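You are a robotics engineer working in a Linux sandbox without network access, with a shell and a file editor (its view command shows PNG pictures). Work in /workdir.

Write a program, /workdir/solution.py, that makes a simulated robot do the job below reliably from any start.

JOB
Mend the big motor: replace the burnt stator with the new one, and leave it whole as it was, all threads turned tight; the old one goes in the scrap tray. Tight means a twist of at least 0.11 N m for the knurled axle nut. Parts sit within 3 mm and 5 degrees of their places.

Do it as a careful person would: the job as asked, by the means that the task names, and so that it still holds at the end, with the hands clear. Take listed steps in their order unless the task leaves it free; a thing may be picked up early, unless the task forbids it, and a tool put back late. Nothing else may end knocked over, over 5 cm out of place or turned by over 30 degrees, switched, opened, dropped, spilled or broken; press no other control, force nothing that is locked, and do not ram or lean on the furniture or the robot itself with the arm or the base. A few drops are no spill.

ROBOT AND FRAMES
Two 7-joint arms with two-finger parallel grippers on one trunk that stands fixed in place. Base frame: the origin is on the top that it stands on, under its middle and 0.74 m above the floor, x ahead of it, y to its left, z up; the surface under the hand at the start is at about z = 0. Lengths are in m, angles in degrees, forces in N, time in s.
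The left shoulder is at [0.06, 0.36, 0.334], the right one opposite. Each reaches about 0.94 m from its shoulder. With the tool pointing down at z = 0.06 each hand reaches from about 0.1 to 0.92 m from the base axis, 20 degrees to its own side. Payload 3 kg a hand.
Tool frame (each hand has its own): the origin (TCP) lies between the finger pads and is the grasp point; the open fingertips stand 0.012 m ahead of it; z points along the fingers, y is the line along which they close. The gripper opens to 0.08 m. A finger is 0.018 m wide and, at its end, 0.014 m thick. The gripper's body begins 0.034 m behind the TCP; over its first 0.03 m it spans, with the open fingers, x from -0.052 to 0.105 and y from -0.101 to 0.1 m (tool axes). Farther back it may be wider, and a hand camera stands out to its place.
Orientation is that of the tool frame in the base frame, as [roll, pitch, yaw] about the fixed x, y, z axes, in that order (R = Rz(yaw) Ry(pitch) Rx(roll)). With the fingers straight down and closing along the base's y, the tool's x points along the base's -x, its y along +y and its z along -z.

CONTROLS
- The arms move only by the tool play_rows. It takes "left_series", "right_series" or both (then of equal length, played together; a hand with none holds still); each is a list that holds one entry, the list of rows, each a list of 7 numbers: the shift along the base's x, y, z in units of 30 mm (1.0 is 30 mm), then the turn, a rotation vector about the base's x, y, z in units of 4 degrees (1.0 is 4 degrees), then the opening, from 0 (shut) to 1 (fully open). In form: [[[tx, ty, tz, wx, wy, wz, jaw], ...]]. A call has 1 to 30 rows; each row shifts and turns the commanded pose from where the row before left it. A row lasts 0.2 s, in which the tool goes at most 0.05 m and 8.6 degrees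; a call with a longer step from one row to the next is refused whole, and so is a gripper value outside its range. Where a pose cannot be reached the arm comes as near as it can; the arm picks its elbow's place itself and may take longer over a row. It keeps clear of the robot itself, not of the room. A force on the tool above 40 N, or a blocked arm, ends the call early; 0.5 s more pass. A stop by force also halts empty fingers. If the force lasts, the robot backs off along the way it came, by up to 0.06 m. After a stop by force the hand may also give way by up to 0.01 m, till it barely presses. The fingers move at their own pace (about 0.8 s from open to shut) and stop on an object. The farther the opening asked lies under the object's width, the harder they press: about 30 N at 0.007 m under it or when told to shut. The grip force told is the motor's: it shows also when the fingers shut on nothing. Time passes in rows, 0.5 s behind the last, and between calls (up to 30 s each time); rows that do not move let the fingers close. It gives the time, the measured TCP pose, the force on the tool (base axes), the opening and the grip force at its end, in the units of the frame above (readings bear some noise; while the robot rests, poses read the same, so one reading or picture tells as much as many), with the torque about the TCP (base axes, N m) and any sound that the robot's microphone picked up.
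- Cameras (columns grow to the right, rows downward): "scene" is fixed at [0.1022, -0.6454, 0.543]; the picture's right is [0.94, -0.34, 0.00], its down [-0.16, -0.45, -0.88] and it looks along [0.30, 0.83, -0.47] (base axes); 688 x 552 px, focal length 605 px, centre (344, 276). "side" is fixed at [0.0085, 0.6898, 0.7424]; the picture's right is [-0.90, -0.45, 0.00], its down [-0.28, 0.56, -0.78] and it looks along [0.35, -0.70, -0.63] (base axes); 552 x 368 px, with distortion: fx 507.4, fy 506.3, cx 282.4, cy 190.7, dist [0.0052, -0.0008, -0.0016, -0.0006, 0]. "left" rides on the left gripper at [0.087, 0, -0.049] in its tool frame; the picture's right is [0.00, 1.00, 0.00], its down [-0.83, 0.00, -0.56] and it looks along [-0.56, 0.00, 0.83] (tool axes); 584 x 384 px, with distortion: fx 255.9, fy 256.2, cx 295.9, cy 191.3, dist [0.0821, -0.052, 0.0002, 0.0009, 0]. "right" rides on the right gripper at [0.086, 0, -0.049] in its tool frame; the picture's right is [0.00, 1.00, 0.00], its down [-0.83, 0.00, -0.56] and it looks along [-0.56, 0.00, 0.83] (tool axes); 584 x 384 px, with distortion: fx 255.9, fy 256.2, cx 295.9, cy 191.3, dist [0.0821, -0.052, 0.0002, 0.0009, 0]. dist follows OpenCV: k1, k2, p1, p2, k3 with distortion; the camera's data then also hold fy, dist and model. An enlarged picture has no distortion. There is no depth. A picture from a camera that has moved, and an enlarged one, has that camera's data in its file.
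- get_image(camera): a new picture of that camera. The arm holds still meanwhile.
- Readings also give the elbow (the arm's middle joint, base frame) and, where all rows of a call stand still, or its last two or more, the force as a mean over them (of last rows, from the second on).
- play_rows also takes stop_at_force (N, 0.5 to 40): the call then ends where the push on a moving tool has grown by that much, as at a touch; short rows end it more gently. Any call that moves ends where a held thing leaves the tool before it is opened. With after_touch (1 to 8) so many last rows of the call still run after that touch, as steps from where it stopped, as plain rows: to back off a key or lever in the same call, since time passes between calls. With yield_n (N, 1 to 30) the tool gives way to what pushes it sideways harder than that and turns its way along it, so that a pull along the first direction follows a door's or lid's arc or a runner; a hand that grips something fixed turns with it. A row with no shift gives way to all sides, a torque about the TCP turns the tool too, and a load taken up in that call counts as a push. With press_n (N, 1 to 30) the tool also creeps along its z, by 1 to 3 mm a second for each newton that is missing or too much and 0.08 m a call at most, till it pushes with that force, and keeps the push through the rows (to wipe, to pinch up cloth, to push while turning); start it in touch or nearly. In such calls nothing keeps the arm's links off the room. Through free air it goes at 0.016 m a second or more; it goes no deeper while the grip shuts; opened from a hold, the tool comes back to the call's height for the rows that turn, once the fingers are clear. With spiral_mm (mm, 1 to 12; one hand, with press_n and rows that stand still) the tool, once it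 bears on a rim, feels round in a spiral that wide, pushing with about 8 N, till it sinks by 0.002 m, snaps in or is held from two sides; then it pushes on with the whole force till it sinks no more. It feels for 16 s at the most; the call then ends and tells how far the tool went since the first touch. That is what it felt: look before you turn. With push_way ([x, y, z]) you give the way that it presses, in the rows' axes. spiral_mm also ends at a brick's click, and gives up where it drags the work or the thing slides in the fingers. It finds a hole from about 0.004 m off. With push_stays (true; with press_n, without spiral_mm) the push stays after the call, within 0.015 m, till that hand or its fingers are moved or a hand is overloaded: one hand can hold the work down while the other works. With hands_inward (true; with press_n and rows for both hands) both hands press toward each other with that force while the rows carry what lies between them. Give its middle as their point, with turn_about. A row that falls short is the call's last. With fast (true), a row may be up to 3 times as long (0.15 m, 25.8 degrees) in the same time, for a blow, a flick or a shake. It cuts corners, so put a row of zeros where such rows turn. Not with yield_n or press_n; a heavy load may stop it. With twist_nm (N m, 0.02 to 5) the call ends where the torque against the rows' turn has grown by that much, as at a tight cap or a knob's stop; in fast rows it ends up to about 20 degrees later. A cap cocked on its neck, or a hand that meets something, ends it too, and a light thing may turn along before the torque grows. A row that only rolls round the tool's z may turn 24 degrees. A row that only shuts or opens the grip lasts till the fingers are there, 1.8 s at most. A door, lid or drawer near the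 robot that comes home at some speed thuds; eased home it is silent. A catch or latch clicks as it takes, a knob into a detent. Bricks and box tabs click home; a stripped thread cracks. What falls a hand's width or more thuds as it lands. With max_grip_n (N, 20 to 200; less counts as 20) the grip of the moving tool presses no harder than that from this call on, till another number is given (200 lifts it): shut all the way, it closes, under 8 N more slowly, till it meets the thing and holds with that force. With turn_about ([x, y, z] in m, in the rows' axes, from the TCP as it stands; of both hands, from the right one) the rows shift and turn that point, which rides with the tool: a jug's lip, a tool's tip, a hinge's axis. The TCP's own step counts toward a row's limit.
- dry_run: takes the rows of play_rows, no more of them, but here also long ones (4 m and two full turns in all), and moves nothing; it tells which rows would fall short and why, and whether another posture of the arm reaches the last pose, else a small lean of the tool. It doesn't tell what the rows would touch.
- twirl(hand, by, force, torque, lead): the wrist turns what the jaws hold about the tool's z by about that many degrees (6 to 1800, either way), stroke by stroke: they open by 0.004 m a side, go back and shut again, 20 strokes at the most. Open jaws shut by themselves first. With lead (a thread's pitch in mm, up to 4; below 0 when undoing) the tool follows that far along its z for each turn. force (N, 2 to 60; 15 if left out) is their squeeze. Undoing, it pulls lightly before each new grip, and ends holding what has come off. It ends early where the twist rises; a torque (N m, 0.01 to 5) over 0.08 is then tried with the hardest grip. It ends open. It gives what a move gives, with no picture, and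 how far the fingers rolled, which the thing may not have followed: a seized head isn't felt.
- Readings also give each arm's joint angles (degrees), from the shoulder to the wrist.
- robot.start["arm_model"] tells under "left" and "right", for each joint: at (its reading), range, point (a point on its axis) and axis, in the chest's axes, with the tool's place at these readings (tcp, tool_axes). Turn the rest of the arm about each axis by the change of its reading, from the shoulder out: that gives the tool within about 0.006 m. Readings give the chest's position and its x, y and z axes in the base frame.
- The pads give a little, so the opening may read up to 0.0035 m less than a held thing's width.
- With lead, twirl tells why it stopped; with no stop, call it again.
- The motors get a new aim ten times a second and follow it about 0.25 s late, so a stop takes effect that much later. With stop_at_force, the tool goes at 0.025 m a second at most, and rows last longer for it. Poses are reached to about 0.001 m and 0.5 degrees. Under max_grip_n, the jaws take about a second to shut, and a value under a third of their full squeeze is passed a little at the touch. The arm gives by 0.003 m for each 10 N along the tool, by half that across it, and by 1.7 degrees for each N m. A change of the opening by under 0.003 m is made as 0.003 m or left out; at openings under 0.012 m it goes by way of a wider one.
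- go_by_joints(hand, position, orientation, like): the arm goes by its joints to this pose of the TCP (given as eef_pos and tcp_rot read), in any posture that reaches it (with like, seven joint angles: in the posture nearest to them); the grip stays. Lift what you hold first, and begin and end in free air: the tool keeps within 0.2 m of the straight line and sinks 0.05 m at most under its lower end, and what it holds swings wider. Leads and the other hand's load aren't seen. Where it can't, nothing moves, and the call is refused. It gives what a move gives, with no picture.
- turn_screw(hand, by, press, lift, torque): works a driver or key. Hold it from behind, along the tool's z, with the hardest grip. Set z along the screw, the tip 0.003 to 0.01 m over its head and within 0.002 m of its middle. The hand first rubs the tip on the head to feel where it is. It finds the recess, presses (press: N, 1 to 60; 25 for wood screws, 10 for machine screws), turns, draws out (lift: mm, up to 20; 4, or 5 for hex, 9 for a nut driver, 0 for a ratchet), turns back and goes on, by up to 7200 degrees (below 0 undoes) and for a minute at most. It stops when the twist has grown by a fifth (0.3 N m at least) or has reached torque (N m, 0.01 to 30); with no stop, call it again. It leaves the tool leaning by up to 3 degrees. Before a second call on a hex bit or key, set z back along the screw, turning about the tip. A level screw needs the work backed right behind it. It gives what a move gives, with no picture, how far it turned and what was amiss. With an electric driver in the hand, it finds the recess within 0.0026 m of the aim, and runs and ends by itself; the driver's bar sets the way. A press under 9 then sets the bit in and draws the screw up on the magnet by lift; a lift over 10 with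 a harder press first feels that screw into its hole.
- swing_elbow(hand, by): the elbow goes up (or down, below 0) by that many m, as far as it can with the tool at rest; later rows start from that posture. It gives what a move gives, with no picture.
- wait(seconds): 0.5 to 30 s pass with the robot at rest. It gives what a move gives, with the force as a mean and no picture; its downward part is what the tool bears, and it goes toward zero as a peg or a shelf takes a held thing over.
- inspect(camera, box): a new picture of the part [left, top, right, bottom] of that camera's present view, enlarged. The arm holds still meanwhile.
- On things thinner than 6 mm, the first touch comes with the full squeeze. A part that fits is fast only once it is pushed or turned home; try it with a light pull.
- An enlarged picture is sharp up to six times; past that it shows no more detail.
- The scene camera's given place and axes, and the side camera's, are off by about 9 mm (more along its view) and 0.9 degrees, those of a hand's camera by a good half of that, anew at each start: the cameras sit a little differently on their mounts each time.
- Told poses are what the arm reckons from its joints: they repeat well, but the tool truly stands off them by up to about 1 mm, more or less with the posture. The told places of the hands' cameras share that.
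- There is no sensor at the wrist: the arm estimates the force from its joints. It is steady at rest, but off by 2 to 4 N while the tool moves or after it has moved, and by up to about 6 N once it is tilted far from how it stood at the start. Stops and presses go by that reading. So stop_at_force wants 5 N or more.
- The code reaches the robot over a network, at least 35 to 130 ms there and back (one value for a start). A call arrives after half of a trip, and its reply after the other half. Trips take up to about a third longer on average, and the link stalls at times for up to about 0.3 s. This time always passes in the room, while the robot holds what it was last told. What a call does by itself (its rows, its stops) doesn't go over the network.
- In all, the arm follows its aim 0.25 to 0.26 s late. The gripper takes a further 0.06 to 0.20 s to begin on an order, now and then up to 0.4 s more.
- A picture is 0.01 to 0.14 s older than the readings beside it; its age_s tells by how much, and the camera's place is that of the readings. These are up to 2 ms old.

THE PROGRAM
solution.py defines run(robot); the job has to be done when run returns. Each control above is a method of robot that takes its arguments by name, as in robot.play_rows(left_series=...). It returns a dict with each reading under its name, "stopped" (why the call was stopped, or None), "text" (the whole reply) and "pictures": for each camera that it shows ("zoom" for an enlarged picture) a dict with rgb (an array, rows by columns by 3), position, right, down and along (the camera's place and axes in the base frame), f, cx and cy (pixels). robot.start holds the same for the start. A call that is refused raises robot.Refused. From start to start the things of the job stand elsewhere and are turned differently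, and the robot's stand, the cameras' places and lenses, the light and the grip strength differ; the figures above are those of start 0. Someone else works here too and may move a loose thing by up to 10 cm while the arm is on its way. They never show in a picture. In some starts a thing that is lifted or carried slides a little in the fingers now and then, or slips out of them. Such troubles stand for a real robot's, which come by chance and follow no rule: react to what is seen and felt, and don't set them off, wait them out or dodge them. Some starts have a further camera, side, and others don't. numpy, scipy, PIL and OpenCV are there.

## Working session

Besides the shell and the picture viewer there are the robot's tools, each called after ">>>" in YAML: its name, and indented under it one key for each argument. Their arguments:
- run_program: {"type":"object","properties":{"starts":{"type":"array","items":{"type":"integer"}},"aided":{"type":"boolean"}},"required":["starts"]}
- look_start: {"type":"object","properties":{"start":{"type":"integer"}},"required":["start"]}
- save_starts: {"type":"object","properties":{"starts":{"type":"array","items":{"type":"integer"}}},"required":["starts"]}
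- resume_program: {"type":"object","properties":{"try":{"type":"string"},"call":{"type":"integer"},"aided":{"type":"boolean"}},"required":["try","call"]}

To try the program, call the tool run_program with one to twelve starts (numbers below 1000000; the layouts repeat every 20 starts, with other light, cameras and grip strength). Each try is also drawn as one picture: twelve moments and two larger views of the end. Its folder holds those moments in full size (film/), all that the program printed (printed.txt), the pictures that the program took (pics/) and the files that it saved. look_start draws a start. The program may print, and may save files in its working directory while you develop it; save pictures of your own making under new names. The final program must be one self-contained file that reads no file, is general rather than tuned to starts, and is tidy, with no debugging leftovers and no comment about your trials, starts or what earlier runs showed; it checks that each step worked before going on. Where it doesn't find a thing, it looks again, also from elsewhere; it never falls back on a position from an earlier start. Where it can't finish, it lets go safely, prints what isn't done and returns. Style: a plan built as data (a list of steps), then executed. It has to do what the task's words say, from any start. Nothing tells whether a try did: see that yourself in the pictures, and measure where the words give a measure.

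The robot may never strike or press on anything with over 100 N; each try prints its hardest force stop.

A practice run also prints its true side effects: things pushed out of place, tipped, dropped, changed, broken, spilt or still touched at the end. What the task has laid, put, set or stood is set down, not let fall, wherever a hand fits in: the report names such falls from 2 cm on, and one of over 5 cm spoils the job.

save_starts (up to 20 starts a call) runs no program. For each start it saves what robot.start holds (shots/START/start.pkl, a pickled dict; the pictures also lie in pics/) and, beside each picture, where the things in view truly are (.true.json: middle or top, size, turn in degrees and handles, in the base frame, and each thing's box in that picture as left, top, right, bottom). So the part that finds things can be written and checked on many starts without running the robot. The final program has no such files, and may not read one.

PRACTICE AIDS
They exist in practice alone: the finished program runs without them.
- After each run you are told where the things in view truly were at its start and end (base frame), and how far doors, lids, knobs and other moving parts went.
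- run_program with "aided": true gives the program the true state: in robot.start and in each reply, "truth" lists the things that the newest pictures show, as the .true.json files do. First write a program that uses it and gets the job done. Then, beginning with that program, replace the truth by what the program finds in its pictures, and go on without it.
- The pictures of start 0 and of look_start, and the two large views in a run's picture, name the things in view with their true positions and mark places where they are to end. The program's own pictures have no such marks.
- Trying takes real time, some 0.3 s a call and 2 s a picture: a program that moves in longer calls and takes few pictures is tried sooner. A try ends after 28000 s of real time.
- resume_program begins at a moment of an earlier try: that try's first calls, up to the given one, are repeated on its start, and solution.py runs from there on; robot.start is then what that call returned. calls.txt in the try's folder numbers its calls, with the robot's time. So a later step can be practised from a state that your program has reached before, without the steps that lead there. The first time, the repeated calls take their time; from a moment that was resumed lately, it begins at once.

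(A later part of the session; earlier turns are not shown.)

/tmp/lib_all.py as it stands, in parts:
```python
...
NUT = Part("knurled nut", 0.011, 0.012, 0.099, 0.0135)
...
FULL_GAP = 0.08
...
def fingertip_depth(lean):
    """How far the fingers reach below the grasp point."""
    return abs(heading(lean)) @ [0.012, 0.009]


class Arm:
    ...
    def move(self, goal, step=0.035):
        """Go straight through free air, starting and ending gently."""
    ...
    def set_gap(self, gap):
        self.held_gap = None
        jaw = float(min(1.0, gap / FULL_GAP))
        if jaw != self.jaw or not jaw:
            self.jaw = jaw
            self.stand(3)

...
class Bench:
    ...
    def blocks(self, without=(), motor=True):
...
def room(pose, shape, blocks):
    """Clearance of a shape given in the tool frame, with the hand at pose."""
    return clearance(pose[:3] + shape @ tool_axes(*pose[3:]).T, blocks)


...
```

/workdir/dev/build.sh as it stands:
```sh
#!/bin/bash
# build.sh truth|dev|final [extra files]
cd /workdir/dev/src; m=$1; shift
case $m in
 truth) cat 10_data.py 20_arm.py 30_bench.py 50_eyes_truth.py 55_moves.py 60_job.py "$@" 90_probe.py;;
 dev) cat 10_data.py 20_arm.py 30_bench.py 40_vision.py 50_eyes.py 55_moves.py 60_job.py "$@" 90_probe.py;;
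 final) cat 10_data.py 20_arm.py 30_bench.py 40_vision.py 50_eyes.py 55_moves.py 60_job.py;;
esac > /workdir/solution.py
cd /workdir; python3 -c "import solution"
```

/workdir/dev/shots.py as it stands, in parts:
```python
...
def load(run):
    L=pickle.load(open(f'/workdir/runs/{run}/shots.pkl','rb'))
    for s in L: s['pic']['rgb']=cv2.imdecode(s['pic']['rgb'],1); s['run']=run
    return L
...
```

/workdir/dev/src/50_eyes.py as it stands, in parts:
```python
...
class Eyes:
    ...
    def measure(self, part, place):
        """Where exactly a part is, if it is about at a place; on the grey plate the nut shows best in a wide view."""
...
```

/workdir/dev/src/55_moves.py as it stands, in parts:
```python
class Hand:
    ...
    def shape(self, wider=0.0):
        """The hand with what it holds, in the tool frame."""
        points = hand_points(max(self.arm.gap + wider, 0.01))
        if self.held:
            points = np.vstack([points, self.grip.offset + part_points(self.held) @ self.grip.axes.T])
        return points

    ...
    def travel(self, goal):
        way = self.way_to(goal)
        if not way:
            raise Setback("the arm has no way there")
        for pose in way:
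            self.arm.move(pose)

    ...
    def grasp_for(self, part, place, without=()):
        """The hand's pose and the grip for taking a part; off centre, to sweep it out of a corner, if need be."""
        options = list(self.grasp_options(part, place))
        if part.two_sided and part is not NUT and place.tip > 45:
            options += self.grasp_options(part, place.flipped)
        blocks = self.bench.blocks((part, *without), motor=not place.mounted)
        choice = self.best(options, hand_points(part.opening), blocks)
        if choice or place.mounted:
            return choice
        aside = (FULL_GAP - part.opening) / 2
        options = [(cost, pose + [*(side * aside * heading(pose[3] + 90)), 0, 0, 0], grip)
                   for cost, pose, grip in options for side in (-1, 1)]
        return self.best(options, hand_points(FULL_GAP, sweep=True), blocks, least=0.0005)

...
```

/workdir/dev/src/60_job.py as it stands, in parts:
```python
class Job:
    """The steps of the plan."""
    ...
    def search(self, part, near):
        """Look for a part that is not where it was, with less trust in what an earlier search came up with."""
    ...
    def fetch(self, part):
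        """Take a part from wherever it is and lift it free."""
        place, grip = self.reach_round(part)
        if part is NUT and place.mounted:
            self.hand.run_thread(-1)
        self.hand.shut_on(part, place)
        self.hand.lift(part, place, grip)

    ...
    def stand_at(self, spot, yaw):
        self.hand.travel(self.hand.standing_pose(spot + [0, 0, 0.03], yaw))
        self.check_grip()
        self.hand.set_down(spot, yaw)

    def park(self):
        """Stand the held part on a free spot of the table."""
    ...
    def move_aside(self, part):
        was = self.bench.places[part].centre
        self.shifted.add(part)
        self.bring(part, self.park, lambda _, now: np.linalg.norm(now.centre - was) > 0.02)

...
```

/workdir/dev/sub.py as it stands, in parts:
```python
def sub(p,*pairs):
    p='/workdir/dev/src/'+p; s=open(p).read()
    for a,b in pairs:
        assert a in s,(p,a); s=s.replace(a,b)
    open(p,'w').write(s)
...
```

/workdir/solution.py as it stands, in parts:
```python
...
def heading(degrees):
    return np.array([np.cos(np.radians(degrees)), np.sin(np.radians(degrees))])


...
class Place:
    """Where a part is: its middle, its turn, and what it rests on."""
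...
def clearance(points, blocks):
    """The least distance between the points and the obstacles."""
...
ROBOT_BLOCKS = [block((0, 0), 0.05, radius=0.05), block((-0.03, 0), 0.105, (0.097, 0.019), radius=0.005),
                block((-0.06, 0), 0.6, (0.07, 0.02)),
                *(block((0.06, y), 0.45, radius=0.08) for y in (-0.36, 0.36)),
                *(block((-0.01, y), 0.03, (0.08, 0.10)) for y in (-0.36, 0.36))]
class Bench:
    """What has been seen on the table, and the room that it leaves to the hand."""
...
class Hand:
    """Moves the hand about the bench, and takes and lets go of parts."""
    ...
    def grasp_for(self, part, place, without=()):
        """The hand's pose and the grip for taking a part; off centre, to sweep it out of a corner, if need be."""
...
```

View /tmp/m.png

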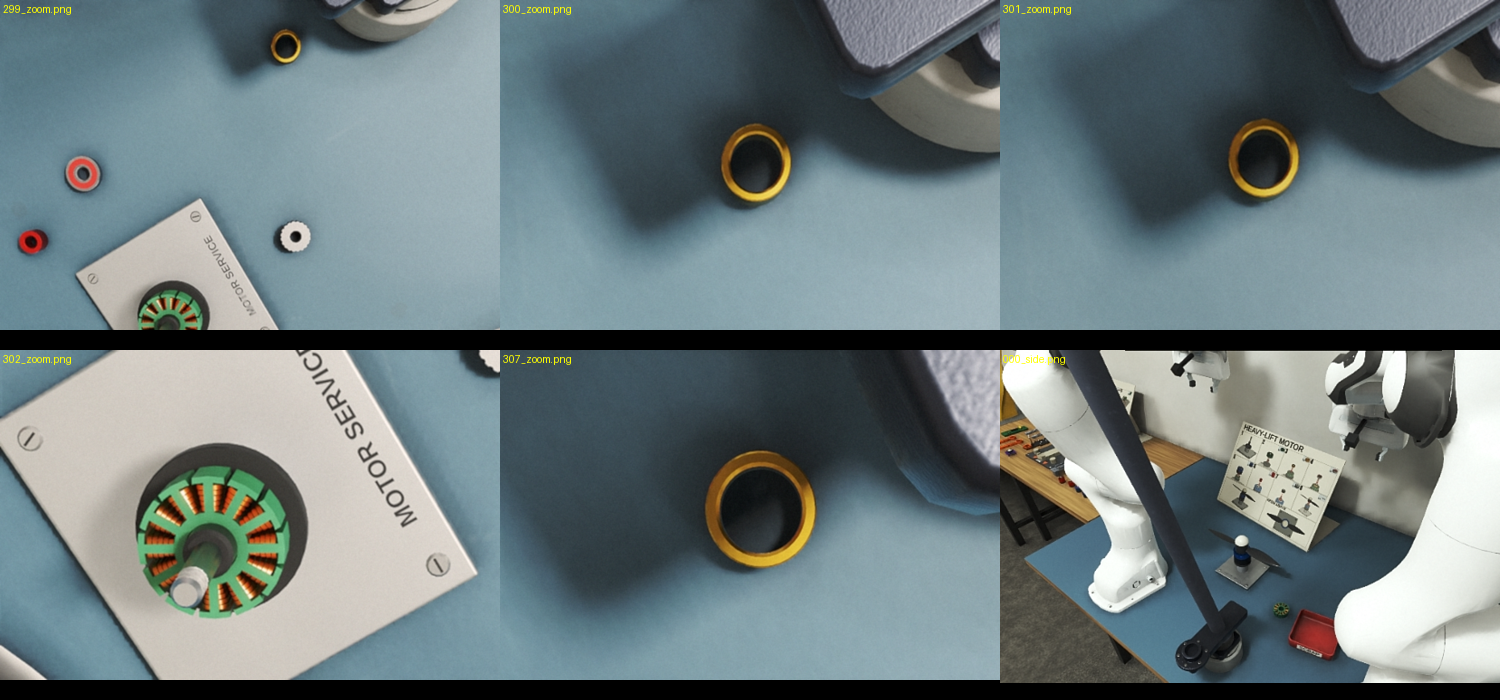

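```bash
cd /workdir/runs; for n in $(ls | cut -c1-3 | sort -u | tail -22); do t=$(ls -d ${n}_* | wc -l); f=$(grep -l "x_drop\|DROP" ${n}_*/solution.py 2>/dev/null | wc -l); echo "== $n tries $t forced $f"; for d in ${n}_*; do s=$(grep -h "^stopped" $d/printed.txt 2>/dev/null| cut -c1-90); [ -n "$s" ] && echo "   $d $s"; done; done; cat /workdir/dev/src/x_drop2.py
```

```text
== 021 tries 1 forced 0
== 022 tries 1 forced 0
== 023 tries 4 forced 0
== 024 tries 12 forced 0
== 025 tries 6 forced 0
== 026 tries 1 forced 0
== 027 tries 1 forced 0
== 028 tries 10 forced 0
== 029 tries 6 forced 0
== 030 tries 8 forced 0
== 031 tries 1 forced 0
== 032 tries 8 forced 0
== 033 tries 10 forced 0
== 034 tries 8 forced 8
== 035 tries 10 forced 10
== 036 tries 9 forced 9
== 037 tries 8 forced 8
== 038 tries 7 forced 7
== 039 tries 1 forced 0
== 040 tries 12 forced 0
== 041 tries 12 forced 0
== 042 tries 12 forced 0
   042_start103 stopped: Unfinished('the hand cannot get at the brass collar')

SAID = 8
_rng = None; _dropped = set(); _lied = []
def _seed(self):
    global _rng
    if _rng is None: _rng = np.random.default_rng(int(1e7 * abs(self.eyes.correction[0])))
def _dropper(name, chance):
    plain = getattr(Job, name)
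    def step(self):
        _seed(self); part = self.hand.held
        if part in _dropped or len(_dropped) >= 2 or _rng.random() > chance or self.hand.grip.tip(part.lean) > 8: return plain(self)
        way = heading(_rng.uniform(0, 360)); d = _rng.uniform(0.0, 0.1); speed = _rng.uniform(0.005, 0.03)
        z = self.hand.grip.hand_pose(self.bench.on_axle(part, AXLE_TOP + 0.014).centre, 0)[2]
        start = self.hand.grip.hand_pose(np.array([*(self.bench.axle + d * way), 0]), 90); start[2] = z
        end = start + [*(3 * speed * way), 0, 0, 0]
        if not self.hand.best([(0, start)], hand_points(0.07), self.bench.blocks(), 0.005) or not self.hand.best([(0, end)], hand_points(0.07), self.bench.blocks(), 0.005): return plain(self)
        _dropped.add(part); self.hand.travel(start); self.arm.held_gap = None; self.arm.jaw = (self.arm.gap + 0.006) / 0.08
        self.arm.play(np.linspace(start, end, 4)[1:]); self.arm.call("wait", seconds=1.5)
        self.arm.call("get_image", camera="side" if "side" in self.arm.robot.start["pictures"] else "scene")
        c, t = _true(self.eyes, part)
        raise Slip(f"DROP {t and ((c - [*self.bench.axle, 0]).round(3), t['tilt'])}")
    setattr(Job, name, step)
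_dropper("park", 0.25); _dropper("mount", 0.25); _dropper("lay_in_tray", 0.25)
_put_on = Job.put_on
def _p(self, part):
    _seed(self)
    if part is NUT and not _lied and NUT in self.bench.places:
        _lied.append(1)
        if _rng.random() < 0.5: print("LIE nut"); self.bench.places[NUT] = self.bench.places[NUT].flipped
    return _put_on(self, part)
Job.put_on = _p
```

```bash
cd /workdir/runs; for n in 028 029 030 031 032 033 034 035 036 037 038 039 040 041; do t=$(ls -d ${n}_* | wc -l); echo "== $n tries $t"; for d in ${n}_*; do s=$(cat $d/log.txt $d/printed.txt 2>/dev/null| grep -a -o "stopped: Unf.*\|stopped: .*Error.*\|stopped: OutOf.*" | head -1| cut -c1-100); [ -n "$s" ] && echo "   $d $s"; done; done; cat /workdir/dev/src/90_probe.py
```

```text
== 028 tries 10
== 029 tries 6
== 030 tries 8
== 031 tries 1
== 032 tries 8
== 033 tries 10
== 034 tries 8
== 035 tries 10
== 036 tries 9
== 037 tries 8
== 038 tries 7
== 039 tries 1
== 040 tries 12
   040_start74 stopped: Unfinished('the new stator is nowhere to be seen')
   040_start86 stopped: Unfinished('the motor is nowhere to be seen')
== 041 tries 12


import inspect as _inspect, pickle as _pickle, time as _time, traceback as _tb
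np.set_printoptions(precision=4, suppress=True, linewidth=200)
_plain_run = run; SAID = globals().get("SAID", 9)


class _Proxy:
    def __init__(s, robot):
        s._r = robot; s.start = robot.start; s.Refused = robot.Refused; s.log = []; s.trace = []; s.n = 0; s.last = {}
    def __getattr__(s, name):
        def call(**k):
            r = getattr(s._r, name)(**k); s.n += 1
            fr = [f for f in _inspect.stack(0)[1:9]]
            path = [f.function for f in fr]
            loc = {}
            for f in fr[::-1]:
                for key in ("part", "place", "grip"):
                    v = f.frame.f_locals.get(key)
                    if v is not None: loc[key] = v.name if key == "part" else dict(v.__dict__) if hasattr(v, "__dict__") else v
            if r.get("pictures"):
                pic = dict(list(r["pictures"].values())[0])
                pic["rgb"] = cv2.imencode(".png", np.ascontiguousarray(pic["rgb"]))[1]
                s.log.append(dict(n=s.n, path=path, loc=loc, pic=pic, truth=r.get("truth"),
                                  state=s.last))
            if "right_eef_pos" in r: s.last = {a: b for a, b in r.items() if a.startswith("right_")}
            heard = [l for l in r["text"].split("\n") if l.startswith("heard")]
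            if "right_eef_pos" in r:
                s.trace.append(f"{s.n:4d} t={r['clock']:6.1f} {name:9s} {'<'.join(path[1:5]):44s} p={r['right_eef_pos']} r={r['right_tcp_rot']} F={r['right_ft_force']} Mz={r['right_moment'][2]} gap={r['right_finger_gap']} g={r['right_grip_force']} q={[int(q) for q in r['right_joint angles']]} {(r['stopped'] or '')[:110]} {heard or ''}")
            else:
                s.trace.append(f"{s.n:4d} {name} {r.get('right hand would fall short', '')[:200]}")
            if heard and "thud" in heard[0]: print("  HEARD", heard, "call", s.n)
            return r
        return call


_TRUE = {"propeller": "large black propeller", "knurled nut": "knurled axle nut", "bell": "motor bell", "bearing": "ball bearing"}
def _true(eyes, part):
    for t in eyes.arm.robot.log[-1]["truth"] or []:
        if t["name"] == _TRUE.get(part.name, part.name): return np.array([*t["centre"][:2], np.mean(t["foot_top_z"])]), t
    return None, None
_measure, _in_hand = Eyes.measure, Eyes.in_hand
def _m(self, part, place):
    p = _measure(self, part, place); c, t = _true(self, part)
    print("  .place", self.arm.robot.n, part.name, p and (p.centre, round(p.yaw), round(p.tip), p.mounted), t and (t["centre"], t["yaw"], t["tilt"]))
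    if t and p and (np.linalg.norm(p.centre - c) > 0.0035 or abs(wrap(p.tip - t["tilt"], 180)) > 8 and abs(p.tip + t["tilt"] - 180) > 8): print("  WRONG", self.arm.robot.n, part.name, 1000 * (p.centre - c), round(p.tip), t["tilt"])
    if t and not p and np.linalg.norm(place.centre - c) < 0.012: print("  MISSED", self.arm.robot.n, part.name, t["tilt"])
    return p
def _h(self, part, grip):
    g = _in_hand(self, part, grip); c, t = _true(self, part)
    print("  .in_hand", part.name, g and (1000 * (g.offset - grip.offset), round(g.tip(part.lean), 1)))
    if t:
        off = (c - self.arm.point) @ self.arm.axes; print("  .truehand", part.name, 1000 * (off - grip.offset), t["tilt"])
        if g and np.linalg.norm(off - g.offset) > 0.003: print("  HANDWRONG", self.arm.robot.n, part.name, 1000 * (g.offset - off))
        if not g and np.linalg.norm(off - grip.offset) < 0.01: print("  HANDMISSED", self.arm.robot.n, part.name)
    return g
Eyes.measure, Eyes.in_hand = _m, _h
_survey, _fit_motor, _best_match = Eyes.survey, Eyes.fit_motor, Eyes.best_match
_fits = []
def _s(self):
    if _fits:
        v, share = max(_fits, key=lambda f: f[1]); print("  .calibrate", 6, share, v, *(f"{f[1]:.2f}" for f in _fits)); _fits.clear()
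    m = _survey(self); print("  .survey", 1, self.bench.leaflet, self.bench.tray, m, self.bench.table.far_edge); return m
def _f(self, *a): r = _fit_motor(self, *a); _fits.append(r); return r
def _b(self, part, *a): p = _best_match(self, part, *a); print("  .measure", part.name, p and round(float(p.score), 2)); return p
Eyes.survey, Eyes.fit_motor, Eyes.best_match = _s, _f, _b


_give_up = Job.give_up
def _g(self):
    import sys
    if not isinstance(sys.exc_info()[1], (Setback, Unfinished)): print(_tb.format_exc())
    _give_up(self)
Job.give_up = _g


def run(robot):
    proxy = _Proxy(robot); t0 = _time.time(); c0 = _time.process_time()
    try:
        import builtins, io, contextlib
        buf = io.StringIO()
        with contextlib.redirect_stdout(buf):
            try: _plain_run(proxy)
            except Exception: print(_tb.format_exc())
        open("log.txt", "w").write(buf.getvalue())
        step = ""; said = set()
        for line in buf.getvalue().split("\n"):
            if line.startswith("step "): step = line.split(":")[0][5:]
            elif line.strip() and not line.startswith(("  .", "not done", "  looking", "  the nut bears", "done", "  spiral", "  HEARD", "  WRONG", "  MISSED")) and line[:60] not in said and len(said) < SAID:
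                said.add(line[:60]); print(step, line.strip()[:110])
        if "Traceback" in buf.getvalue(): print(buf.getvalue()[-500:])
    except Exception:
        print(_tb.format_exc())
    finally:
        _pickle.dump(proxy.log, open("shots.pkl", "wb"))
        open("trace.txt", "w").write("\n".join(proxy.trace))
        print(f"calls {proxy.n}, pictures {len(proxy.log)}, real {_time.time() - t0:.0f} s, cpu {_time.process_time() - c0:.0f} s")
```

```bash
cd /workdir/runs; for n in 028 029 030 031 032 033 034 035 036 037 038 039 040 041; do t=$(ls -d ${n}_* | wc -l); echo "== $n tries $t"; for d in ${n}_*; do if ! grep -aq "^done" $d/log.txt 2>/dev/null; then echo "   $d $(grep -a -B1 '^not done' $d/log.txt | head -1 | cut -c1-110)"; fi; done; done
```

```text
== 028 tries 10
== 029 tries 6
   029_start41 stopped: the tray does not stay where it is seen
   029_start42 stopped: the new stator does not stay where it is seen
   029_start46 stopped: the new stator could not be brought to its place
   029_start47 stopped: the motor could not be measured
   029_start54 stopped: the new stator does not stay where it is seen
   029_start57 stopped: the new stator is nowhere to be seen
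== 030 tries 8
   030_start41 stopped: the nut is not tight
   030_start42 stopped: the hand cannot get at the propeller
   030_start45 stopped: the propeller could not be brought to its place
   030_start46 stopped: the propeller could not be brought to its place
   030_start54 stopped: the hand cannot get at the knurled nut
   030_start57 stopped: the propeller could not be brought to its place
== 031 tries 1
   031_start41 
== 032 tries 8
   032_start50 stopped: the new stator could not be brought to its place
   032_start57 could not withdraw: it failed three times
== 033 tries 10
== 034 tries 8
   034_start61 stopped: it failed three times
   034_start62 stopped: the bell is nowhere to be seen
   034_start63 stopped: the hand cannot get at the new stator
   034_start64 stopped: the hand cannot get at the bearing
   034_start65 stopped: the hand cannot get at the brass collar
   034_start66 stopped: the bell is nowhere to be seen
   034_start67 stopped: the hand cannot get at the bearing
   034_start68 stopped: the hand cannot get at the brass collar
== 035 tries 10
   035_start41 stopped: the hand cannot get at the propeller
   035_start42 stopped: the hand cannot get at the burnt stator
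   035_start61 stopped: the brass collar is nowhere to be seen
   035_start62 stopped: the hand cannot get at the knurled nut
   035_start63 stopped: the knurled nut is nowhere to be seen
   035_start64 stopped: the hand cannot get at the knurled nut
   035_start68 stopped: the knurled nut does not stay where it is seen
== 036 tries 9
   036_start41 stopped: it failed three times
   036_start61 stopped: the hand cannot get at the knurled nut
   036_start62 stopped: the hand cannot get at the brass collar
   036_start66 stopped: the hand cannot get at the new stator
   036_start67 stopped: the hand cannot get at the bearing
   036_start68 stopped: the bell is nowhere to be seen
== 037 tries 8
   037_start62 could not withdraw: it failed three times
   037_start66 could not park: there is no free spot for the knurled nut
   037_start67 stopped: the knurled nut is nowhere to be seen
== 038 tries 7
   038_start46 could not park: there is no free spot for the knurled nut
   038_start54 stopped: the hand cannot get at the knurled nut
   038_start57 stopped: the knurled nut is nowhere to be seen
   038_start62 stopped: the hand cannot get at the brass collar
   038_start68 stopped: the bell is nowhere to be seen
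== 039 tries 1
   039_start54 
== 040 tries 12
   040_start74 stopped: Unfinished('the new stator is nowhere to be seen')
   040_start86 stopped: Unfinished('the motor is nowhere to be seen')
== 041 tries 12grep: 031_start41/log.txt: No such file or directory
grep: 039_start54/log.txt: No such file or directory
```

```bash
cd /workdir/dev; nproc; cat > t_dead.py <<'E'
import sys,os; os.environ['OMP_NUM_THREADS']='1'; os.environ['OPENBLAS_NUM_THREADS']='1'; sys.path.insert(0,'/workdir')
from solution import *
import solution,time
from multiprocessing import Pool
class A:
    pose=np.array([0,0,0,90,0]); gap=0.03
def job(a):
    p,x,y=a; p=getattr(solution,p)
    b=Bench(); b.axle=np.array([0.5,0.5]); h=Hand(A(),b); h.way_to=lambda *a,**k:True
    b.blocks=lambda *a,**k: ROBOT_BLOCKS[:3]
    pl=Place(np.array([x,y,p.height/2]))
    if clearance(pl.centre[None],ROBOT_BLOCKS[:3])<p.radius: return '#'
    c=h.grasp_for(p,pl)
    if not c: return 'X'
    return 's' if abs((pl.centre-c[0][:3])[:2]@heading(c[0][3]+90))>.002 else '.' if c[0][4]==p.lean else 'l'
if __name__=='__main__':
  xs=np.arange(0.13,-0.001,-0.01); ys=np.arange(0.12,-0.121,-0.01)
  with Pool() as P:
    for p in sys.argv[1:]:
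        R=np.array(P.map(job,[(p,x,y) for x in xs for y in ys],1)).reshape(len(xs),-1); print(p,(R=='X').sum())
        for x,r in zip(xs,R): print(f'{x:.2f}',''.join(r))
E
time python3 t_dead.py COLLAR NEW_STATOR
```

```text
2
COLLAR 13
0.13 .........................
0.12 ..........lllll..........
0.11 ........lllllllll........
0.10 .......lllssssslll.......
0.09 ......lllssXXXsslll......
0.08 ......llsX#####Xsll......
0.07 .....llsX#######Xsll.....
0.06 .....llsX#######Xsll.....
0.05 ....lllsX#######Xslll....
0.04 ....lllX#########Xlll....
0.03 ....lll###########lll....
0.02 ...llll###########llll...
0.01 ...llll###########llll...
0.00 ...llll############lll...
NEW_STATOR 1
0.13 .........................
0.12 .........................
0.11 ..........llll...........
0.10 .........lllllll.........
0.09 ........l#######l........
0.08 .......l#########l.......
0.07 ......ll#########lll.....
0.06 .....lll#########slll....
0.05 .....lls#########Xlll....
0.04 .....ll###########lll....
0.03 .....l#############ll....
0.02 ....ll#############ll....
0.01 ....ll#############ll....
0.00 ....l###############l....
real	0m49.965s
user	1m38.539s
sys	0m0.142s
```

```bash
cd /workdir/dev; cat sub.py; python3 - <<'E'
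from sub import sub
sub('src/55_moves.py',("""        aside = (FULL_GAP - part.opening) / 2
        options = [(cost, pose + [*(side * aside * heading(pose[3] + 90)), 0, 0, 0], grip)
                   for cost, pose, grip in options for side in (-1, 1)]
""","""        asides = [(20 * closer, side * ((FULL_GAP - part.opening) / 2 + closer))
                  for closer in (0, 0.0055) for side in (-1, 1)]
        options = [(cost + risk, pose + [*(aside * heading(pose[3] + 90)), 0, 0, 0], grip)
                   for cost, pose, grip in options for risk, aside in asides]
"""))
E
./build.sh dev; time python3 t_dead.py COLLAR
```

```text
def sub(p,*pairs):
    p='/workdir/dev/src/'+p; s=open(p).read()
    for a,b in pairs:
        assert a in s,(p,a); s=s.replace(a,b)
    open(p,'w').write(s)
def between(f,a,b,new):
    p='/workdir/dev/src/'+f; s=open(p).read(); i=s.index(a); j=s.index(b,i) if b else len(s); open(p,'w').write(s[:i]+new+s[j:])
COLLAR 13
0.13 .........................
0.12 ..........lllll..........
0.11 ........lllllllll........
0.10 .......lllssssslll.......
0.09 ......lllssXXXsslll......
0.08 ......llsX#####Xsll......
0.07 .....llsX#######Xsll.....
0.06 .....llsX#######Xsll.....
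0.05 ....lllsX#######Xslll....
0.04 ....lllX#########Xlll....
0.03 ....lll###########lll....
0.02 ...llll###########llll...
0.01 ...llll###########llll...
0.00 ...llll############lll...Traceback (most recent call last):
  File "<stdin>", line 2, in <module>
  File "/workdir/dev/sub.py", line 2, in sub
    p='/workdir/dev/src/'+p; s=open(p).read()
                               ~~~~^^^
FileNotFoundError: [Errno 2] No such file or directory: '/workdir/dev/src/src/55_moves.py'

real	0m32.649s
user	1m4.293s
sys	0m0.086s
```

```bash
cd /workdir/dev; python3 - <<'E'
from sub import sub
sub('55_moves.py',("""        aside = (FULL_GAP - part.opening) / 2
        options = [(cost, pose + [*(side * aside * heading(pose[3] + 90)), 0, 0, 0], grip)
                   for cost, pose, grip in options for side in (-1, 1)]
""","""        asides = [(20 * closer, side * ((FULL_GAP - part.opening) / 2 + closer))
                  for closer in (0, 0.0055) for side in (-1, 1)]
        options = [(cost + risk, pose + [*(aside * heading(pose[3] + 90)), 0, 0, 0], grip)
                   for cost, pose, grip in options for risk, aside in asides]
"""))
E
./build.sh dev; time python3 t_dead.py COLLAR
```

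```text
COLLAR 6
0.13 .........................
0.12 ..........lllll..........
0.11 ........lllllllll........
0.10 .......lllssssslll.......
0.09 ......lllsssXssslll......
0.08 ......llss#####Xsll......
0.07 .....llss#######ssll.....
0.06 .....llsX#######Xsll.....
0.05 ....lllsX#######Xslll....
0.04 ....llls#########slll....
0.03 ....lll###########lll....
0.02 ...llll###########llll...
0.01 ...llll###########llll...
0.00 ...llll############lll...
real	0m36.472s
user	1m11.939s
sys	0m0.056s
```

>>> run_program:
  starts: [103]

```text
start 103: the program ran to its end; ended at 918 s after 480 calls; force stops 0; side effects: none; picture: runs/043_start103/film.png
truly, at the start (base frame, m): new stator middle [0.183, -0.047, 0.007], turned -156.0 degrees; motor bell middle [0.241, 0.128, 0.07], turned -90.0 degrees; large black propeller middle [0.241, 0.127, 0.108], turned -90.0 degrees; lift scrap top [0.17, -0.157, 0.004], turned -78.0 degrees; motor leaflet middle [0.539, 0.212, 0.133], turned -96.0 degrees
truly, at the end (base frame, m): new stator middle [0.241, 0.127, 0.056], turned -150.0 degrees; motor bell middle [0.242, 0.127, 0.07], turned -89.0 degrees; large black propeller middle [0.242, 0.127, 0.108], turned -90.0 degrees; burnt stator middle [0.172, -0.158, 0.011], turned -148.0 degrees; lift scrap top [0.17, -0.157, 0.004], turned -78.0 degrees; scrap tray middle [0.17, -0.157, 0.014], turned -78.0 degrees; main board middle [0.276, -0.443, 0.019], turned -2.0 degrees
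6 propeller: it slipped out of the fingers
14 brass collar: the fingers shut to 0.0000 m
calls 480, pictures 86, real 362 s, cpu 46 s
```

```bash
cd /workdir/runs/043_start103; sed -n '/^step 14/,/^step 15/p' log.txt | cut -c1-200; sed -n '/^step 6/,/^step 7/p' log.txt | cut -c1-200
```

```text
step 14: fit the brass collar
  .measure brass collar 0.84
  .place 284 brass collar (array([0.143 , 0.0665, 0.004 ]), -6, 0, False) None
  brass collar: the fingers shut to 0.0000 m
  looking for the brass collar
  .measure brass collar 0.81
  .place 298 brass collar (array([ 0.155 , -0.0171,  0.004 ]), -17, 0, False) None
  .measure brass collar 0.83
  .place 299 brass collar (array([ 0.155 , -0.0171,  0.004 ]), -3, 0, False) None
  .measure brass collar 0.22
  .place 300 brass collar None None
  .measure brass collar 0.86
  .place 305 brass collar (array([ 0.1543, -0.018 ,  0.004 ]), -5, 0, False) None
  .measure brass collar 0.79
  .place 310 brass collar (array([ 0.1534, -0.0179,  0.004 ]), -5, 0, False) None
  .in_hand brass collar (array([0., 0., 0.]), np.float64(0.0))
  .in_hand brass collar (array([0., 0., 0.]), np.float64(0.0))
  .measure brass collar 0.6
  .place 326 brass collar (array([0.2411, 0.1267, 0.067 ]), 1, 0, True) None
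step 15: fit the bearing
step 6: pull off the propeller
  .measure propeller 0.68
  .place 92 propeller (array([0.2411, 0.1267, 0.1085]), 1, 0, True) None
  propeller: it slipped out of the fingers
  looking for the propeller
  .measure propeller 0.82
  .place 106 propeller (array([0.2411, 0.1267, 0.1085]), 0, 0, True) None
  .measure propeller 0.32
  .place 107 propeller None None
  .measure propeller 0.27
  .place 108 propeller None None
  .measure propeller 0.82
  .place 112 propeller (array([0.2411, 0.1267, 0.1085]), 0, 0, True) None
  .measure propeller 0.51
  .place 117 propeller (array([0.2411, 0.1267, 0.1085]), 0, 0, True) None
  .in_hand propeller (array([0., 0., 0.]), np.float64(0.0))
  .measure propeller 0.63
  .place 132 propeller (array([0.3271, 0.2232, 0.0235]), 10, 0, False) None
step 7: unscrew the knurled nut
```

View /workdir/runs/043_start103/film.png

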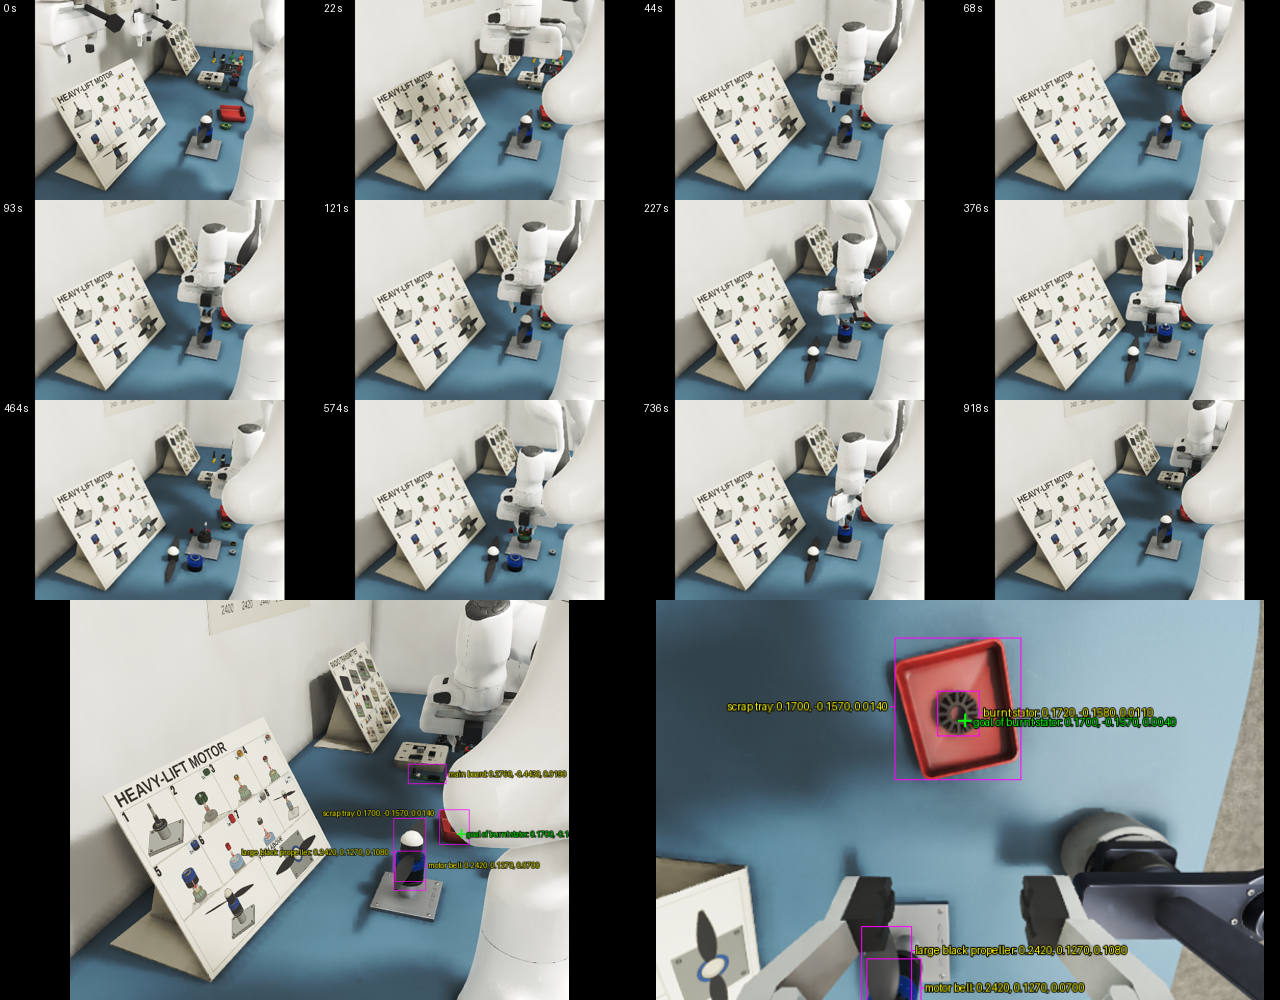

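```bash
cd /workdir/dev; cat > src/x_corner.py <<'E'

PLAN = PLAN[:7] + [("corner", "corner"), ("refetch", "refetch"), ("take the hand clear", "withdraw")]
def _corner(self):
    h, a = self.hand, self.arm
    self.fetch(NUT); self.stand_at(np.array([0.135, 0.062, 0]), 90)
    del self.bench.places[NUT]
    z = fingertip_depth(36) + 0.002
    a.set_gap(0)
    h.travel(np.array([0.175, 0.062, 0.06, 0, 36])); a.move(np.array([0.175, 0.062, z, 0, 36]), step=0.01)
    a.move(np.array([0.108, 0.062, z, 0, 36]), step=0.004)
    a.move(np.array([0.125, 0.062, 0.05, 0, 36]), step=0.01)
    seen = self.eyes.measure(NUT, Place(np.array([0.087, 0.062, 0.006]))); print("after first push", seen and seen.centre)
    x, y = seen.centre[:2]
    a.set_gap(0.08)
    a.move(np.array([x, y + 0.075, 0.05, 0, 36]), step=0.01); a.move(np.array([x, y + 0.075, z, 0, 36]), step=0.01)
    a.move(np.array([x, 0.013 + 0.011 + 0.055, z, 0, 36]), step=0.004)
    a.move(np.array([x, 0.09, z, 0, 36]), step=0.004)
    a.move(np.array([x + 0.04, 0.09, 0.08, 0, 36]), step=0.01)
    self.bench.places[NUT] = self.search(NUT, np.array([x, 0.013])); print("cornered at", self.bench.places[NUT].centre)
def _refetch(self):
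    self.move_aside(NUT); print("ends at", self.bench.places[NUT].centre)
    self.fetch(NUT); self.park()
Job.corner, Job.refetch = _corner, _refetch
E
./build.sh dev x_corner.py
```

```text
(no output)
```

>>> run_program:
  starts: [103]
  aided: true

```text
start 103: the program ran to its end; ended at 355 s after 160 calls; force stops 1, the hardest at 46 N; side effects: none; picture: runs/044_start103/film.png
truly, at the start (base frame, m): new stator middle [0.183, -0.047, 0.007], turned -156.0 degrees; motor bell middle [0.241, 0.128, 0.07], turned -90.0 degrees; large black propeller middle [0.241, 0.127, 0.108], turned -90.0 degrees; lift scrap top [0.17, -0.157, 0.004], turned -78.0 degrees; motor leaflet middle [0.539, 0.212, 0.133], turned -96.0 degrees
truly, at the end (base frame, m): new stator middle [0.183, -0.047, 0.007], turned -156.0 degrees; motor bell middle [0.242, 0.127, 0.07], turned -92.0 degrees; red spacer middle [0.241, 0.127, 0.092], turned -92.0 degrees; knurled axle nut middle [0.136, 0.061, 0.006], turned 75.0 degrees; large black propeller middle [0.327, 0.225, 0.024], turned -80.0 degrees; lift scrap top [0.17, -0.157, 0.004], turned -78.0 degrees; scrap tray middle [0.17, -0.157, 0.014], turned -78.0 degrees; motor leaflet middle [0.539, 0.212, 0.133], turned -96.0 degrees
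8 the arm was stopped in row 7 (right hand): the force on the tool passed its limit at 46 N (the readings are fr
8 stopped: KeyError(Part(name='knurled nut', radius=0.011, height=0.012, seat=0.099, hold=0.0135, lean=0.0, peri
8 Traceback (most recent call last):
8 File "solution.py", line 1662, in run
8 job.attempt(*step)
8 ~~~~~~~~~~~^^^^^^^
8 File "solution.py", line 1635, in attempt
8 return getattr(self, step)(*arguments)
8 ~~~~~~~~~~~~~~~~~~~^^^^^^^^^^^^
etch(NUT); self.stand_at(np.array([0.135, 0.062, 0]), 90)
    ~~~~~~~~~~^^^^^
  File "solution.py", line 1365, in fetch
    place, grip = self.reach_round(part)
                  ~~~~~~~~~~~~~~~~^^^^^^
  File "solution.py", line 1350, in reach_round
    expected = self.bench.places[part]
               ~~~~~~~~~~~~~~~~~^^^^^^
KeyError: Part(name='knurled nut', radius=0.011, height=0.012, seat=0.099, hold=0.0135, lean=0.0, period=0, two_sided=True)

not done: corner; refetch; take the hand clear

calls 160, pictures 27, real 128 s, cpu 14 s
```

```bash
cd /workdir; grep -a "was\|stopped" runs/044_start103/trace.txt | tail -2 | cut -c1-260; python3 - <<'E'
import json,glob
for s in range(20):
    T={}
    for f in glob.glob(f'/workdir/shots/{s}/**/*.true.json',recursive=True):
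        j=json.load(open(f)); j=j if isinstance(j,list) else j.get('things',j)
        for t in j: T[t['name']]=t.get('centre') or t.get('top')
    print(s,*[(k[:8],T[k][:2]) for k in ('motor bell','new stator','lift scrap','motor leaflet') if k in T])
E
```

```text
 147 t= 332.3 play_rows play<feel<set_down<stand_at                  p=[0.1358, 0.0618, 0.014] r=[180.0, 0.0, -90.1] F=[-1.8, -0.6, 1.3] Mz=-0.07 gap=0.0206 g=43.8 q=[54, 26, 17, 145, -38, 12, 18] stopped in row 11 (right hand): the force on the tool changed b
 155 t= 345.0 play_rows play<move<_corner<attempt                    p=[0.1708, 0.0651, 0.036] r=[174.8, -31.8, -174.4] F=[-3.6, -0.7, 1.3] Mz=-0.3 gap=0.0 g=0.0 q=[32, 28, 32, 138, 28, 32, 34] stopped in row 7 (right hand): the force on the tool passed its li
0 ('motor be', [0.291, 0.178]) ('new stat', [0.271, 0.042]) ('lift scr', [0.259, -0.157]) ('motor le', [0.582, 0.191])
1 ('motor be', [0.291, 0.078]) ('new stat', [0.31, -0.095]) ('lift scr', [0.173, -0.12]) ('motor le', [0.59, -0.021])
2 ('motor be', [0.291, 0.228]) ('new stat', [0.273, 0.089]) ('lift scr', [0.368, 0.02]) ('motor le', [0.491, 0.321])
3 ('motor be', [0.241, 0.128]) ('new stat', [0.183, -0.047]) ('lift scr', [0.17, -0.157]) ('motor le', [0.539, 0.212])
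4 ('motor be', [0.291, 0.178]) ('new stat', [0.374, 0.044]) ('lift scr', [0.19, 0.036]) ('motor le', [0.574, 0.272])
5 ('motor be', [0.291, 0.178]) ('new stat', [0.27, 0.046]) ('lift scr', [0.254, -0.089]) ('motor le', [0.494, 0.169])
6 ('motor be', [0.191, 0.178]) ('new stat', [0.098, -0.04]) ('lift scr', [0.225, -0.014]) ('motor le', [0.432, 0.133])
7 ('motor be', [0.291, 0.078]) ('new stat', [0.246, 0.199]) ('lift scr', [0.291, -0.17]) ('motor le', [0.561, 0.057])
8 ('motor be', [0.241, 0.228]) ('new stat', [0.214, 0.053]) ('lift scr', [0.188, -0.075]) ('motor le', [0.506, 0.09])
9 ('motor be', [0.241, 0.128]) ('new stat', [0.133, 0.058]) ('lift scr', [0.294, -0.111]) ('motor le', [0.543, 0.171])
10 ('motor be', [0.241, 0.128]) ('new stat', [0.197, 0.014]) ('lift scr', [0.339, -0.14]) ('motor le', [0.52, 0.211])
11 ('motor be', [0.241, 0.128]) ('new stat', [0.112, -0.069]) ('lift scr', [0.222, -0.124]) ('motor le', [0.493, 0.248])
12 ('motor be', [0.241, 0.178]) ('new stat', [0.33, 0.057]) ('lift scr', [0.268, -0.074]) ('motor le', [0.536, 0.159])
13 ('motor be', [0.241, 0.128]) ('new stat', [0.26, -0.054]) ('lift scr', [0.232, -0.175]) ('motor le', [0.519, 0.175])
14 ('motor be', [0.191, 0.228]) ('new stat', [0.186, 0.064]) ('lift scr', [0.237, -0.051]) ('motor le', [0.412, 0.321])
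15 ('motor be', [0.291, 0.128]) ('new stat', [0.124, -0.051]) ('lift scr', [0.268, -0.135]) ('motor le', [0.547, 0.033])
16 ('motor be', [0.291, 0.078]) ('new stat', [0.295, -0.088]) ('lift scr', [0.158, -0.134]) ('motor le', [0.499, 0.112])
17 ('motor be', [0.291, 0.278]) ('new stat', [0.124, 0.126]) ('lift scr', [0.234, 0.033]) ('motor le', [0.595, 0.194])
18 ('motor be', [0.291, 0.128]) ('new stat', [0.252, -0.138]) ('lift scr', [0.355, -0.025]) ('motor le', [0.583, -0.012])
19 ('motor be', [0.291, 0.228]) ('new stat', [0.331, 0.057]) ('lift scr', [0.168, -0.025]) ('motor le', [0.548, 0.256])
```

```bash
cd /workdir/dev; cat > src/x_corner.py <<'E'

PLAN = PLAN[:7] + [("corner", "corner"), ("refetch", "refetch"), ("take the hand clear", "withdraw")]
def _corner(self):
    h, a = self.hand, self.arm
    self.fetch(NUT); self.stand_at(np.array([0.135, -0.062, 0]), 90)
    del self.bench.places[NUT]
    z = fingertip_depth(36) + 0.002
    a.set_gap(0)
    def go(*p, step=0.01):
        p = np.array([*p, 0, 36.]); r = room(p, h.shape(), self.bench.blocks()); assert r > 0, (p, r); a.move(p, step=step)
    h.travel(np.array([0.175, -0.062, 0.06, 0, 36])); go(0.175, -0.062, z)
    go(0.112, -0.062, z, step=0.004)
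    go(0.125, -0.062, 0.05)
    seen = self.eyes.measure(NUT, Place(np.array([0.087, -0.062, 0.006]))); print("after first push", seen and seen.centre)
    x, y = seen.centre[:2]
    a.set_gap(0.08)
    go(x, y - 0.075, 0.05); go(x, y - 0.075, z)
    go(x, -0.012 - 0.011 - 0.055, z, step=0.004)
    go(x, -0.09, z, step=0.004)
    go(x + 0.04, -0.09, 0.08)
    self.bench.places[NUT] = self.search(NUT, np.array([x, -0.013])); print("cornered at", self.bench.places[NUT].centre)
def _refetch(self):
    self.move_aside(NUT); print("ends at", self.bench.places[NUT].centre)
    self.fetch(NUT); self.park()
Job.corner, Job.refetch = _corner, _refetch
E
./build.sh dev x_corner.py
```

```text
(no output)
```

>>> run_program:
  starts: [102]
  aided: true

```text
start 102: the program ran to its end; ended at 350 s after 157 calls; force stops 0; side effects: none; picture: runs/045_start102/film.png
truly, at the start (base frame, m): new stator middle [0.273, 0.089, 0.007], turned -86.0 degrees; motor bell middle [0.291, 0.228, 0.07], turned -90.0 degrees; large black propeller middle [0.291, 0.227, 0.108], turned -90.0 degrees; lift scrap top [0.368, 0.02, 0.004], turned -90.0 degrees; motor leaflet middle [0.491, 0.321, 0.133], turned -99.0 degrees; scrap tray middle [0.368, 0.02, 0.014], turned -90.0 degrees
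truly, at the end (base frame, m): new stator middle [0.273, 0.089, 0.007], turned -86.0 degrees; motor bell middle [0.291, 0.228, 0.07], turned -90.0 degrees; red spacer middle [0.291, 0.228, 0.092], turned -90.0 degrees; knurled axle nut middle [0.135, -0.062, 0.006], turned 75.0 degrees; large black propeller middle [0.149, 0.125, 0.024], turned -100.0 degrees; lift scrap top [0.368, 0.02, 0.004], turned -90.0 degrees; scrap tray middle [0.368, 0.02, 0.014], turned -90.0 degrees; main board middle [0.326, -0.343, 0.019], turned -2.0 degrees; blue stick gimbal middle [0.246, -0.448, 0.025], turned -95.0 degrees
8 stopped: AssertionError((array([ 0.112, -0.062,  0.017,  0.   , 36.   ]), np.float64(0.0)))
8 Traceback (most recent call last):
8 File "solution.py", line 1662, in run
8 job.attempt(*step)
8 ~~~~~~~~~~~^^^^^^^
8 File "solution.py", line 1635, in attempt
8 return getattr(self, step)(*arguments)
8 ~~~~~~~~~~~~~~~~~~~^^^^^^^^^^^^
8 File "solution.py", line 1680, in _corner
^
  File "solution.py", line 1680, in _corner
    go(0.112, -0.062, z, step=0.004)
    ~~^^^^^^^^^^^^^^^^^^^^^^^^^^^^^^
  File "solution.py", line 1678, in go
    p = np.array([*p, 0, 36.]); r = room(p, h.shape(), self.bench.blocks()); assert r > 0, (p, r); a.move(p, step=step)
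                                                                                    ^^^^^
AssertionError: (array([ 0.112, -0.062,  0.017,  0.   , 36.   ]), np.float64(0.0))

not done: corner; refetch; take the hand clear

calls 157, pictures 27, real 124 s, cpu 15 s
```

```bash
cd /workdir/dev; cat >> src/x_corner.py <<'E'
_off = Job.take_off
def _o(self, part):
    self.hand.bumps.update({k: np.array(p) for k, p in enumerate([(0.12, 0.0), (0.2, 0.0), (0.12, -0.1), (0.22, -0.1), (0.15, 0.04)])})
    _off(self, part); self.hand.bumps.clear()
Job.take_off = _o
E
./build.sh dev x_corner.py
```

```text
(no output)
```

>>> run_program:
  starts: [102]
  aided: true

```text
start 102: the program ran to its end; ended at 372 s after 165 calls; force stops 0; side effects: none; picture: runs/046_start102/film.png
truly, at the start (base frame, m): new stator middle [0.273, 0.089, 0.007], turned -86.0 degrees; motor bell middle [0.291, 0.228, 0.07], turned -90.0 degrees; large black propeller middle [0.291, 0.227, 0.108], turned -90.0 degrees; lift scrap top [0.368, 0.02, 0.004], turned -90.0 degrees; motor leaflet middle [0.491, 0.321, 0.133], turned -99.0 degrees; scrap tray middle [0.368, 0.02, 0.014], turned -90.0 degrees
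truly, at the end (base frame, m): new stator middle [0.273, 0.089, 0.007], turned -86.0 degrees; motor bell middle [0.291, 0.227, 0.07], turned -90.0 degrees; red spacer middle [0.291, 0.227, 0.092], turned -90.0 degrees; knurled axle nut middle [0.089, -0.062, 0.006], turned 108.0 degrees; large black propeller middle [0.542, -0.001, 0.024], turned -120.0 degrees; lift scrap top [0.368, 0.02, 0.004], turned -90.0 degrees; scrap tray middle [0.368, 0.02, 0.014], turned -90.0 degrees; main board middle [0.326, -0.343, 0.019], turned -2.0 degrees
8 the arm fell short
8 stopped: KeyError(Part(name='knurled nut', radius=0.011, height=0.012, seat=0.099, hold=0.0135, lean=0.0, peri
8 Traceback (most recent call last):
8 File "solution.py", line 1662, in run
8 job.attempt(*step)
8 ~~~~~~~~~~~^^^^^^^
8 File "solution.py", line 1635, in attempt
8 return getattr(self, step)(*arguments)
8 ~~~~~~~~~~~~~~~~~~~^^^^^^^^^^^^
tch(NUT); self.stand_at(np.array([0.135, -0.062, 0]), 90)
    ~~~~~~~~~~^^^^^
  File "solution.py", line 1365, in fetch
    place, grip = self.reach_round(part)
                  ~~~~~~~~~~~~~~~~^^^^^^
  File "solution.py", line 1350, in reach_round
    expected = self.bench.places[part]
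               ~~~~~~~~~~~~~~~~~^^^^^^
KeyError: Part(name='knurled nut', radius=0.011, height=0.012, seat=0.099, hold=0.0135, lean=0.0, period=0, two_sided=True)

not done: corner; refetch; take the hand clear

calls 165, pictures 27, real 116 s, cpu 15 s
```

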